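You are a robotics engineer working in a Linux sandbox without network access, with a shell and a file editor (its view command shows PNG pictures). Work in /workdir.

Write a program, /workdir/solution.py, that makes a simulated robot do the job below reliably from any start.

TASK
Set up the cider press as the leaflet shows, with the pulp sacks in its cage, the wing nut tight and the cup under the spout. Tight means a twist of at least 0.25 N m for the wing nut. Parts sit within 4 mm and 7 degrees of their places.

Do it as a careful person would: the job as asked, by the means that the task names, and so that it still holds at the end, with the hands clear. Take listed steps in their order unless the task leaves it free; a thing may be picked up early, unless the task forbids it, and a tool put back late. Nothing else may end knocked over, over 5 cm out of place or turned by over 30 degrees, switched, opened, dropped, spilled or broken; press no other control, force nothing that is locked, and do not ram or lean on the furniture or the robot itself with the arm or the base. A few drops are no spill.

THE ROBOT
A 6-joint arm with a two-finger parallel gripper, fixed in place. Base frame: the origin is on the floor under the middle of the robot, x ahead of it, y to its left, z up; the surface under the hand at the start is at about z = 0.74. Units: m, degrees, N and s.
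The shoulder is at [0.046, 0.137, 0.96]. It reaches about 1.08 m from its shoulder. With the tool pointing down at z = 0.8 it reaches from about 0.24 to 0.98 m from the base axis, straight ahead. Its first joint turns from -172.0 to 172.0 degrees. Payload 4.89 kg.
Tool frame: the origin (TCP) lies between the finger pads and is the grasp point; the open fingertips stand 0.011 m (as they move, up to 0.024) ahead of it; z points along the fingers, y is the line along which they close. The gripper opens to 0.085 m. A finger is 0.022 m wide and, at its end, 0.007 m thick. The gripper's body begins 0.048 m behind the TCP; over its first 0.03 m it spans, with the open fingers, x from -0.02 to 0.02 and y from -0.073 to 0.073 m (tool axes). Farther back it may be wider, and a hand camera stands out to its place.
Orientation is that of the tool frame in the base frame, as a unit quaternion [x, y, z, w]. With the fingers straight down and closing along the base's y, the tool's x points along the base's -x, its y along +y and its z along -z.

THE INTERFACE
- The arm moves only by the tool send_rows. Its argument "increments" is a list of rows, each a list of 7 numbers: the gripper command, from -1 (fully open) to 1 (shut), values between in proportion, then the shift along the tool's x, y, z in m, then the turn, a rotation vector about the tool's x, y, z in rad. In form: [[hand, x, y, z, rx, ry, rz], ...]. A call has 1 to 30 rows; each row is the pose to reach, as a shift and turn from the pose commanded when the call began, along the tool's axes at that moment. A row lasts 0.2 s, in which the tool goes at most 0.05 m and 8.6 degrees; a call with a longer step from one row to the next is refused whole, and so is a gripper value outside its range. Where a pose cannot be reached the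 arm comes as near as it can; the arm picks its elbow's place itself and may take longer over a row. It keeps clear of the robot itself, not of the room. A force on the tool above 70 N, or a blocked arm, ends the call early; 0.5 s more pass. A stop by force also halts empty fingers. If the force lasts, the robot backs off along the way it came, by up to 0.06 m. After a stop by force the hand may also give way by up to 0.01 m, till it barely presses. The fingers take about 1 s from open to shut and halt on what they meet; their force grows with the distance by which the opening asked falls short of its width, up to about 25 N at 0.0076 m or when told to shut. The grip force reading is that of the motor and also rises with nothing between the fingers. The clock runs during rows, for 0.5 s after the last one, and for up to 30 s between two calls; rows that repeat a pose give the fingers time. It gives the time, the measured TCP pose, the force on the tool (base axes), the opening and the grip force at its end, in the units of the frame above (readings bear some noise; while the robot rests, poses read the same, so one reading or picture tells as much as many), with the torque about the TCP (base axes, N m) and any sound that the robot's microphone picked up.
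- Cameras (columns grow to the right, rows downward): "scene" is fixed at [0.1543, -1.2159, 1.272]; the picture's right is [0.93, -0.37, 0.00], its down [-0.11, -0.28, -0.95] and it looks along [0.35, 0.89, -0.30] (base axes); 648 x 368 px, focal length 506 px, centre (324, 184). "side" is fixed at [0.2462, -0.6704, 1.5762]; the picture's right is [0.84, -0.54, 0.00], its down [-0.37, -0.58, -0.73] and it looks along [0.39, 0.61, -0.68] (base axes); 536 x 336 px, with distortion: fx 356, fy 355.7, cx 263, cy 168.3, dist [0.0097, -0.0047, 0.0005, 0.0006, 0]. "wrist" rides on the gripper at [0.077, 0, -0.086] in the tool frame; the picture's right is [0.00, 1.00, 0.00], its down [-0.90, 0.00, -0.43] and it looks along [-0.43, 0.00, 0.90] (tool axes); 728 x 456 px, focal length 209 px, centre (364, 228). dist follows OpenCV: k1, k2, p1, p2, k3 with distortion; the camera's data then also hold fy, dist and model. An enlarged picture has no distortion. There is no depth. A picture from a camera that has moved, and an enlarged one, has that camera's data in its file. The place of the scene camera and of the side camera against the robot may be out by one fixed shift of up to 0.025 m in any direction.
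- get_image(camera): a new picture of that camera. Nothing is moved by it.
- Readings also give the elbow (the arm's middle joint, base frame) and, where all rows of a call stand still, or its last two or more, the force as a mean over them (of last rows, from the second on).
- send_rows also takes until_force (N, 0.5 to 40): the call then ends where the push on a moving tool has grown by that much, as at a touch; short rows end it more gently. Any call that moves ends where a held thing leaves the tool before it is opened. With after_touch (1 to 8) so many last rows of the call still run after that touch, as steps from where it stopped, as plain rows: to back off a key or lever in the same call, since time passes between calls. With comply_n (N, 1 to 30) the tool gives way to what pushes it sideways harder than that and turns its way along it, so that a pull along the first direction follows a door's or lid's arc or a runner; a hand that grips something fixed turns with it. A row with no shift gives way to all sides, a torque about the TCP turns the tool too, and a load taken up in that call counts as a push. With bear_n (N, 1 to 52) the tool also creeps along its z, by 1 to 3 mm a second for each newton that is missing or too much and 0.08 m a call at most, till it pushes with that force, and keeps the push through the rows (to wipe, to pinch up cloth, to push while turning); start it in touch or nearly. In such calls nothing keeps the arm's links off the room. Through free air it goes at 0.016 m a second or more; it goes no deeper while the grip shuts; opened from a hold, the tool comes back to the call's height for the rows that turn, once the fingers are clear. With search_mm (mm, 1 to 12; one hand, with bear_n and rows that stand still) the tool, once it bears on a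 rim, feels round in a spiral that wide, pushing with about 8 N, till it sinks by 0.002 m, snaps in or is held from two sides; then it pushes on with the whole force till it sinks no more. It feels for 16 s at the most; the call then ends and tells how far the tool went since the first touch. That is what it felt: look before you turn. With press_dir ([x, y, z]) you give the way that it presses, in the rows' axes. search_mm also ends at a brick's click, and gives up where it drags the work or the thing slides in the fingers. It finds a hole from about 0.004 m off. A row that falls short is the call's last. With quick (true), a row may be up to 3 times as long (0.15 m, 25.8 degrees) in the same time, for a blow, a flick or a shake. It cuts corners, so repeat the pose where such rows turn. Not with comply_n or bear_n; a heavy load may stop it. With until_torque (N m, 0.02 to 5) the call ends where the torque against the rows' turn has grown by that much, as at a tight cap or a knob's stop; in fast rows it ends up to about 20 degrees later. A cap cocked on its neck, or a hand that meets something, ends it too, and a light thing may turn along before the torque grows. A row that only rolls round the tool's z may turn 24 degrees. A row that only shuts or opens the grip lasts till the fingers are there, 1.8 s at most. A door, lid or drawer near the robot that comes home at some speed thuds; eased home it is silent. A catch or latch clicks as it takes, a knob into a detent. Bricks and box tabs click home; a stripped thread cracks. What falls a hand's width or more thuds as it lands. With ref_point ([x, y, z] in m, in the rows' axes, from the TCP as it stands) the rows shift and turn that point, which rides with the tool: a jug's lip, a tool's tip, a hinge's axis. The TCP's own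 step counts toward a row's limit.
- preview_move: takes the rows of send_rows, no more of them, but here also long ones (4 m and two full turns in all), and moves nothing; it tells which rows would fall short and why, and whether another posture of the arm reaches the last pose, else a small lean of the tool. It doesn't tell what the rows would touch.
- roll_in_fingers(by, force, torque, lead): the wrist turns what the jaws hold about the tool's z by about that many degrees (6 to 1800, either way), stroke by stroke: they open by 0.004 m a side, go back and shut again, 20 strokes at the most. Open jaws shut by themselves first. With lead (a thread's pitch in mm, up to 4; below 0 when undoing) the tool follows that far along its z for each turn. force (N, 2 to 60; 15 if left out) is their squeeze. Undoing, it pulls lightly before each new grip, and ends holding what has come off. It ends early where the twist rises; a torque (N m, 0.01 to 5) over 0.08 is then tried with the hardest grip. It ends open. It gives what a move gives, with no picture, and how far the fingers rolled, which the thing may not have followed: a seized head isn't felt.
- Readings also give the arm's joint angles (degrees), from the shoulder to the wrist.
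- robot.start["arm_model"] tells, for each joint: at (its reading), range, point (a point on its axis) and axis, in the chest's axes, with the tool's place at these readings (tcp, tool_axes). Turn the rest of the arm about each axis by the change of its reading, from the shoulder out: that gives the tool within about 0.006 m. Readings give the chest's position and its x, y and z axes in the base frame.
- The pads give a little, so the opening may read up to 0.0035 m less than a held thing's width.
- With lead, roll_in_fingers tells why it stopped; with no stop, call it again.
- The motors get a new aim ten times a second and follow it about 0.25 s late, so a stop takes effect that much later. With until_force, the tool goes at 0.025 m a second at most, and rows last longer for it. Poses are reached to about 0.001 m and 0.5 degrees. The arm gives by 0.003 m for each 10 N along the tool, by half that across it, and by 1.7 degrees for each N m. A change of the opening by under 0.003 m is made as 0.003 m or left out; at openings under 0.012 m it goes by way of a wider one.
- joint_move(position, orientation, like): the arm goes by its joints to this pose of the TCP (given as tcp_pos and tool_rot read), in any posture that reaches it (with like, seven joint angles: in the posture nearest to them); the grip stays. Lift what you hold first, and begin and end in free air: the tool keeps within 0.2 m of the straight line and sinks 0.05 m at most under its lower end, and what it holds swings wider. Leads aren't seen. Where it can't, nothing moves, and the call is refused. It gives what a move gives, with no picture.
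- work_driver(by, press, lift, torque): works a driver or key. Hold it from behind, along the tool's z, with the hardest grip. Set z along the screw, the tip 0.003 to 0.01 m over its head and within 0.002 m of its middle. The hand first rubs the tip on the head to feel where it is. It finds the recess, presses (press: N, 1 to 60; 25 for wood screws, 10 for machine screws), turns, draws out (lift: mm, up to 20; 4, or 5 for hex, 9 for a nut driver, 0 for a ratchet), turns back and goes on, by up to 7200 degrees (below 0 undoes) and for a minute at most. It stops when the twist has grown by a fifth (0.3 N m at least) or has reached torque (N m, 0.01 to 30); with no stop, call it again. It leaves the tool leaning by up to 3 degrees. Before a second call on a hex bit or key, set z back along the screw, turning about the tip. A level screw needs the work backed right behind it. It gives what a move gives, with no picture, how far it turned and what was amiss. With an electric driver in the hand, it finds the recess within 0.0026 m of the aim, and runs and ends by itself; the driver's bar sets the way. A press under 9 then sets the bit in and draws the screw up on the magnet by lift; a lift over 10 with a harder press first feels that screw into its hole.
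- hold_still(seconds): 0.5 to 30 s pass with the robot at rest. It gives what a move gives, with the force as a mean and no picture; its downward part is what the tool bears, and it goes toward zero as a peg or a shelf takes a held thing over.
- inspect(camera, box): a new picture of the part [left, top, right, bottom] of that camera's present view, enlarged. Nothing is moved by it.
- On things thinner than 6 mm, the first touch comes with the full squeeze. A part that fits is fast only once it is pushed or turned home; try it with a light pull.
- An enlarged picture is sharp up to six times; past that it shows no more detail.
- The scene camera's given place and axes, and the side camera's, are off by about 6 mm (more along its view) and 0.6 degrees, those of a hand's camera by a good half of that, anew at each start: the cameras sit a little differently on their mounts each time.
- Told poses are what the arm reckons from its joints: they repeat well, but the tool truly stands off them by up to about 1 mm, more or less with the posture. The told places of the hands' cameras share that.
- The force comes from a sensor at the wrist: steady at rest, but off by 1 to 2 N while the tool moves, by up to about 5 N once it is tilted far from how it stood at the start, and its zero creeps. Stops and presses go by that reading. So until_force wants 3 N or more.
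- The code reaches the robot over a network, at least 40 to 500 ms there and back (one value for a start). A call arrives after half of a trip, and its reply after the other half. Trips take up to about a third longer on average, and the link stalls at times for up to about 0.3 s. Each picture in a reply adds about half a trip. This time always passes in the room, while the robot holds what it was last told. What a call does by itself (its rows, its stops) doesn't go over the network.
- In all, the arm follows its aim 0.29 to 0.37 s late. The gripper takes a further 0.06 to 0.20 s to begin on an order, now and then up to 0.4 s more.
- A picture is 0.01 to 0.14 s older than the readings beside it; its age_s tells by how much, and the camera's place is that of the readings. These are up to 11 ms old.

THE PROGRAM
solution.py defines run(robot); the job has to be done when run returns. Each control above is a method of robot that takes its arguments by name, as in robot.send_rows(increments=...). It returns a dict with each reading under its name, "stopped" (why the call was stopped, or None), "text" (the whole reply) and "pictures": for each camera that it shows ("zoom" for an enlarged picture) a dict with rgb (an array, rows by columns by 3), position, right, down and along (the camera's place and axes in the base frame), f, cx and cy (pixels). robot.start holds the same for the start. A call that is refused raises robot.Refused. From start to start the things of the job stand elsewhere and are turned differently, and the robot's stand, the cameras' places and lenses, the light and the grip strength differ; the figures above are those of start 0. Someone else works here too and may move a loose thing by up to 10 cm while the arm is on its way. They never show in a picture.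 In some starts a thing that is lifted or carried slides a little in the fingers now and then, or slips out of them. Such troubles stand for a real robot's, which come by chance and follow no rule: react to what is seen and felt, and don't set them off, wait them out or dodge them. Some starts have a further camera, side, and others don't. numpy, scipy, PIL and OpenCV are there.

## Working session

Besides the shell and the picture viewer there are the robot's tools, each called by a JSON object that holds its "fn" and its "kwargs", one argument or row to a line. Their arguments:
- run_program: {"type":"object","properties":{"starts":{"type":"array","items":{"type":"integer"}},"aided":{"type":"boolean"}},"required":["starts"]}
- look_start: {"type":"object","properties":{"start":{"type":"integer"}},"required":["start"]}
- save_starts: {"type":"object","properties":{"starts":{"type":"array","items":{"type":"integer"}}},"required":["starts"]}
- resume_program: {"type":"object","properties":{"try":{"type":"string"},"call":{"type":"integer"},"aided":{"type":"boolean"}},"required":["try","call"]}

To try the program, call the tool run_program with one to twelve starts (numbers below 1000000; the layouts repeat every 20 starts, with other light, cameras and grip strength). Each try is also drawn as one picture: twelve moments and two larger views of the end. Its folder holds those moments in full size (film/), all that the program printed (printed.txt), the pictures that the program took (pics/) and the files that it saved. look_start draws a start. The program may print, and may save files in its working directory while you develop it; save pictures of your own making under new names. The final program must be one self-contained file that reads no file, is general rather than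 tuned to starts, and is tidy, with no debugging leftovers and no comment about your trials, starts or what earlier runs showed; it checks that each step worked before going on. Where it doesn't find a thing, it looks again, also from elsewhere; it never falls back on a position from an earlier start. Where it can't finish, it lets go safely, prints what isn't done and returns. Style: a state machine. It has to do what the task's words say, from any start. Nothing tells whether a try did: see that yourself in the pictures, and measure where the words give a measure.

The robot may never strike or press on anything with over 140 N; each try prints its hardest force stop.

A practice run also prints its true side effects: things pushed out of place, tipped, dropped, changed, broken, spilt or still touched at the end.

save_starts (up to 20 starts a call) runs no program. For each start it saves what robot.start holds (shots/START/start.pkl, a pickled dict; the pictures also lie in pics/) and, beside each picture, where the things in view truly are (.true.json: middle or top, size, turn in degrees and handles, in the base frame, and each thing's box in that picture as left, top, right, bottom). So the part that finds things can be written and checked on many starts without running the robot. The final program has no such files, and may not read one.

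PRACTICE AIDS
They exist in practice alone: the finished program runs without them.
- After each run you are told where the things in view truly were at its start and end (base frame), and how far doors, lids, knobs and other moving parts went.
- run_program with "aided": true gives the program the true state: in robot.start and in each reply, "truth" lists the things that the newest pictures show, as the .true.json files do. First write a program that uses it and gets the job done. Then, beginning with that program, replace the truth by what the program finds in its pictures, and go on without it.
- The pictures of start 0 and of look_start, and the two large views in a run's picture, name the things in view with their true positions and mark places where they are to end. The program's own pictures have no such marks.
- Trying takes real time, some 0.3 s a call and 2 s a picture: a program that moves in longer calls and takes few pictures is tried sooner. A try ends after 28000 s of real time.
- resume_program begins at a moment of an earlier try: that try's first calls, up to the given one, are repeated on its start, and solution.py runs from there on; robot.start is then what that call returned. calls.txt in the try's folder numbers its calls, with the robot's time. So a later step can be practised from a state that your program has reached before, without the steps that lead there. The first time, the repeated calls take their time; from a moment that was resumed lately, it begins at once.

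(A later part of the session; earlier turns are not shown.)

```bash
cd /workdir; cmp solution.py final_043.py && echo same; python3 ev.py <<'E'
117: 602 46 863 -88;635 47 842 0;634 47 896 0;668 49 880 -87;600 46 880 91;636 -40 898 0;674 47 873 -91;603 46 923 92;633 73 935 92;631 134 898 0;597 45 873 92;667 48 923 -88;635 20 935 -88;635 47 959 0;505 43 781 0;634 47 986 0
118: 700 -5 863 -90;732 -6 842 0;733 -5 896 0;766 -5 880 -89;698 -5 880 90;732 81 898 0;693 -7 873 90;765 -5 923 -90;733 -32 935 90;732 -93 898 0;769 -6 873 -92;700 -5 923 90;732 21 935 90;732 -5 959 0;602 -6 781 0;732 -5 986 0
119: 627 1 863 -90;660 1 842 0;658 1 896 0;692 1 880 -90;624 0 880 90;657 -87 898 0;698 -1 873 -93;691 1 923 -89;657 26 935 89;658 86 898 0;621 -1 873 89;625 1 923 90;658 -26 935 90;658 1 959 0;530 0 781 0;659 1 986 0
120: 661 45 863 -91;691 45 842 0;692 45 896 0;727 43 880 -92;659 46 880 88;696 131 898 0;730 41 873 -95;725 44 923 -92;693 71 935 88;690 -42 898 0;655 45 873 88;661 46 923 88;692 18 935 -92;693 44 959 0;564 49 781 0;693 45 986 0
E
grep -n -i 'draw_up\|TIGHT' solution.py; grep -h -A12 '== tighten' runs/038_start97/log.txt | grep -E 'send4 ' | tail -8 | cut -c1-130
```

```text
same
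117 worst sack 2.3mm sack 1.4mm plank 1.2mm | turn sack 3
118 worst sack 2.2mm sack 1.6mm pin 1.2mm | turn sack 2
119 worst block 2.4mm pin 2.3mm sack 2.2mm | turn sack 3
120 worst sack 3.0mm cup 2.3mm disc 2.1mm | turn sack 4
1524:TIGHT = 0.42  # N m
1549:        self.nut_tight = False
1834:        if self.world.of_kind('nut') and not self.world.loose('nut') and not self.nut_tight:
1835:            return self.tighten
2063:    def tighten(self):
2098:            self.nut_tight = self.draw_up(idle)
2106:    def draw_up(self, idle):
2110:            self.feel([arm.aim @ turn(Z, 3 if twists[-1] < TIGHT else 0)] * 4)
2112:            if np.mean(twists[-3:]) >= TIGHT:
2163:        if not self.nut_tight:
2164:            undone.append('the wing nut is not tight')
  #723 t1392 send4  p[634.9  46.8 999.1] F[-0.5  0.8  1.4] T[-0.15, 0.25, 0.05] gap32.0 g36  mean force: [0.5, 0.67, 0.56]
  #724 t1394 send4  p[634.9  46.7 999. ] F[ 1.5 -0.5  0.2] T[-0.03, -0.08, 0.16] gap32.0 g36  mean force: [0.5, -0.27, 0.81]
  #725 t1395 send4  p[634.9  46.8 999.1] F[-0.7  0.2  0.5] T[0.04, -0.1, 0.01] gap32.0 g36  mean force: [0.44, 0.29, 0.37]
  #726 t1397 send4  p[634.9  46.8 999. ] F[-1.   0.3  1.2] T[-0.01, 0.02, 0.07] gap31.5 g36  mean force: [0.18, 0.1, 0.32]
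  #727 t1399 send4  p[634.9  46.8 999. ] F[ 1.   0.8 -0.6] T[-0.17, 0.31, 0.07] gap31.5 g36  mean force: [0.46, 0.44, -0.15]
  #728 t1400 send4  p[634.9  46.9 999. ] F[ 1.3  1.  -0.6] T[-0.16, 0.18, 0.15] gap31.5 g36  mean force: [0.33, 0.56, -0.18]
```

View /workdir/runs/045_start120/film.png

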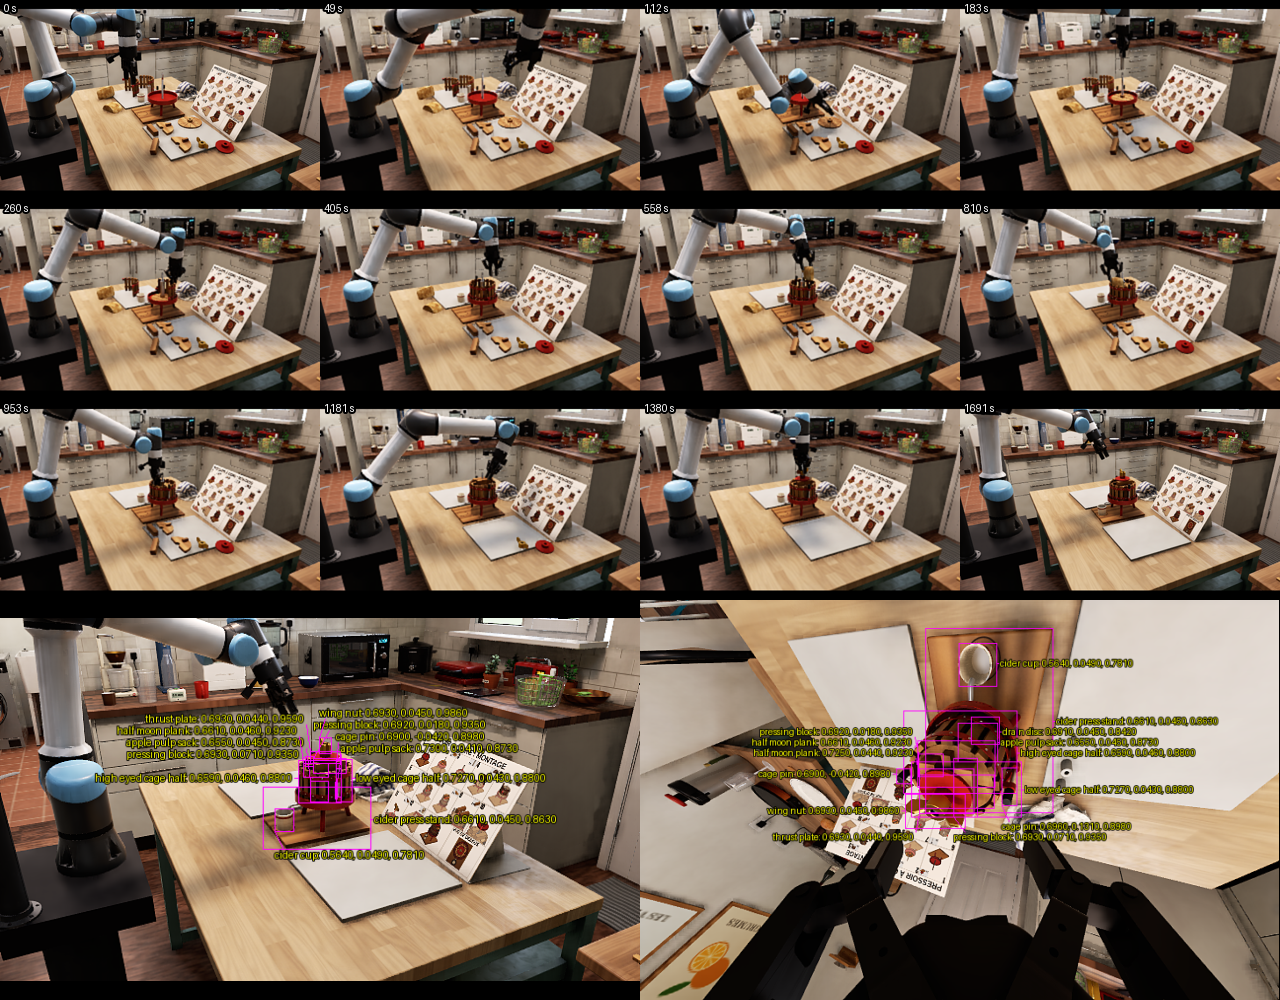

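```bash
cd /workdir && cmp solution.py final_043.py && echo identical && python3 -m py_compile solution.py && echo compiles && wc -l solution.py && grep -nE "open\(|pickle|np\.load|imread|imwrite|truth" solution.py | head; ls runs | tail -15
```

```text
identical
compiles
2171 solution.py
041_start7
041_start9
042_start9
043_start102
043_start106
043_start108
043_start110
044_start111
044_start114
044_start115
044_start116
045_start117
045_start118
045_start119
045_start120
```

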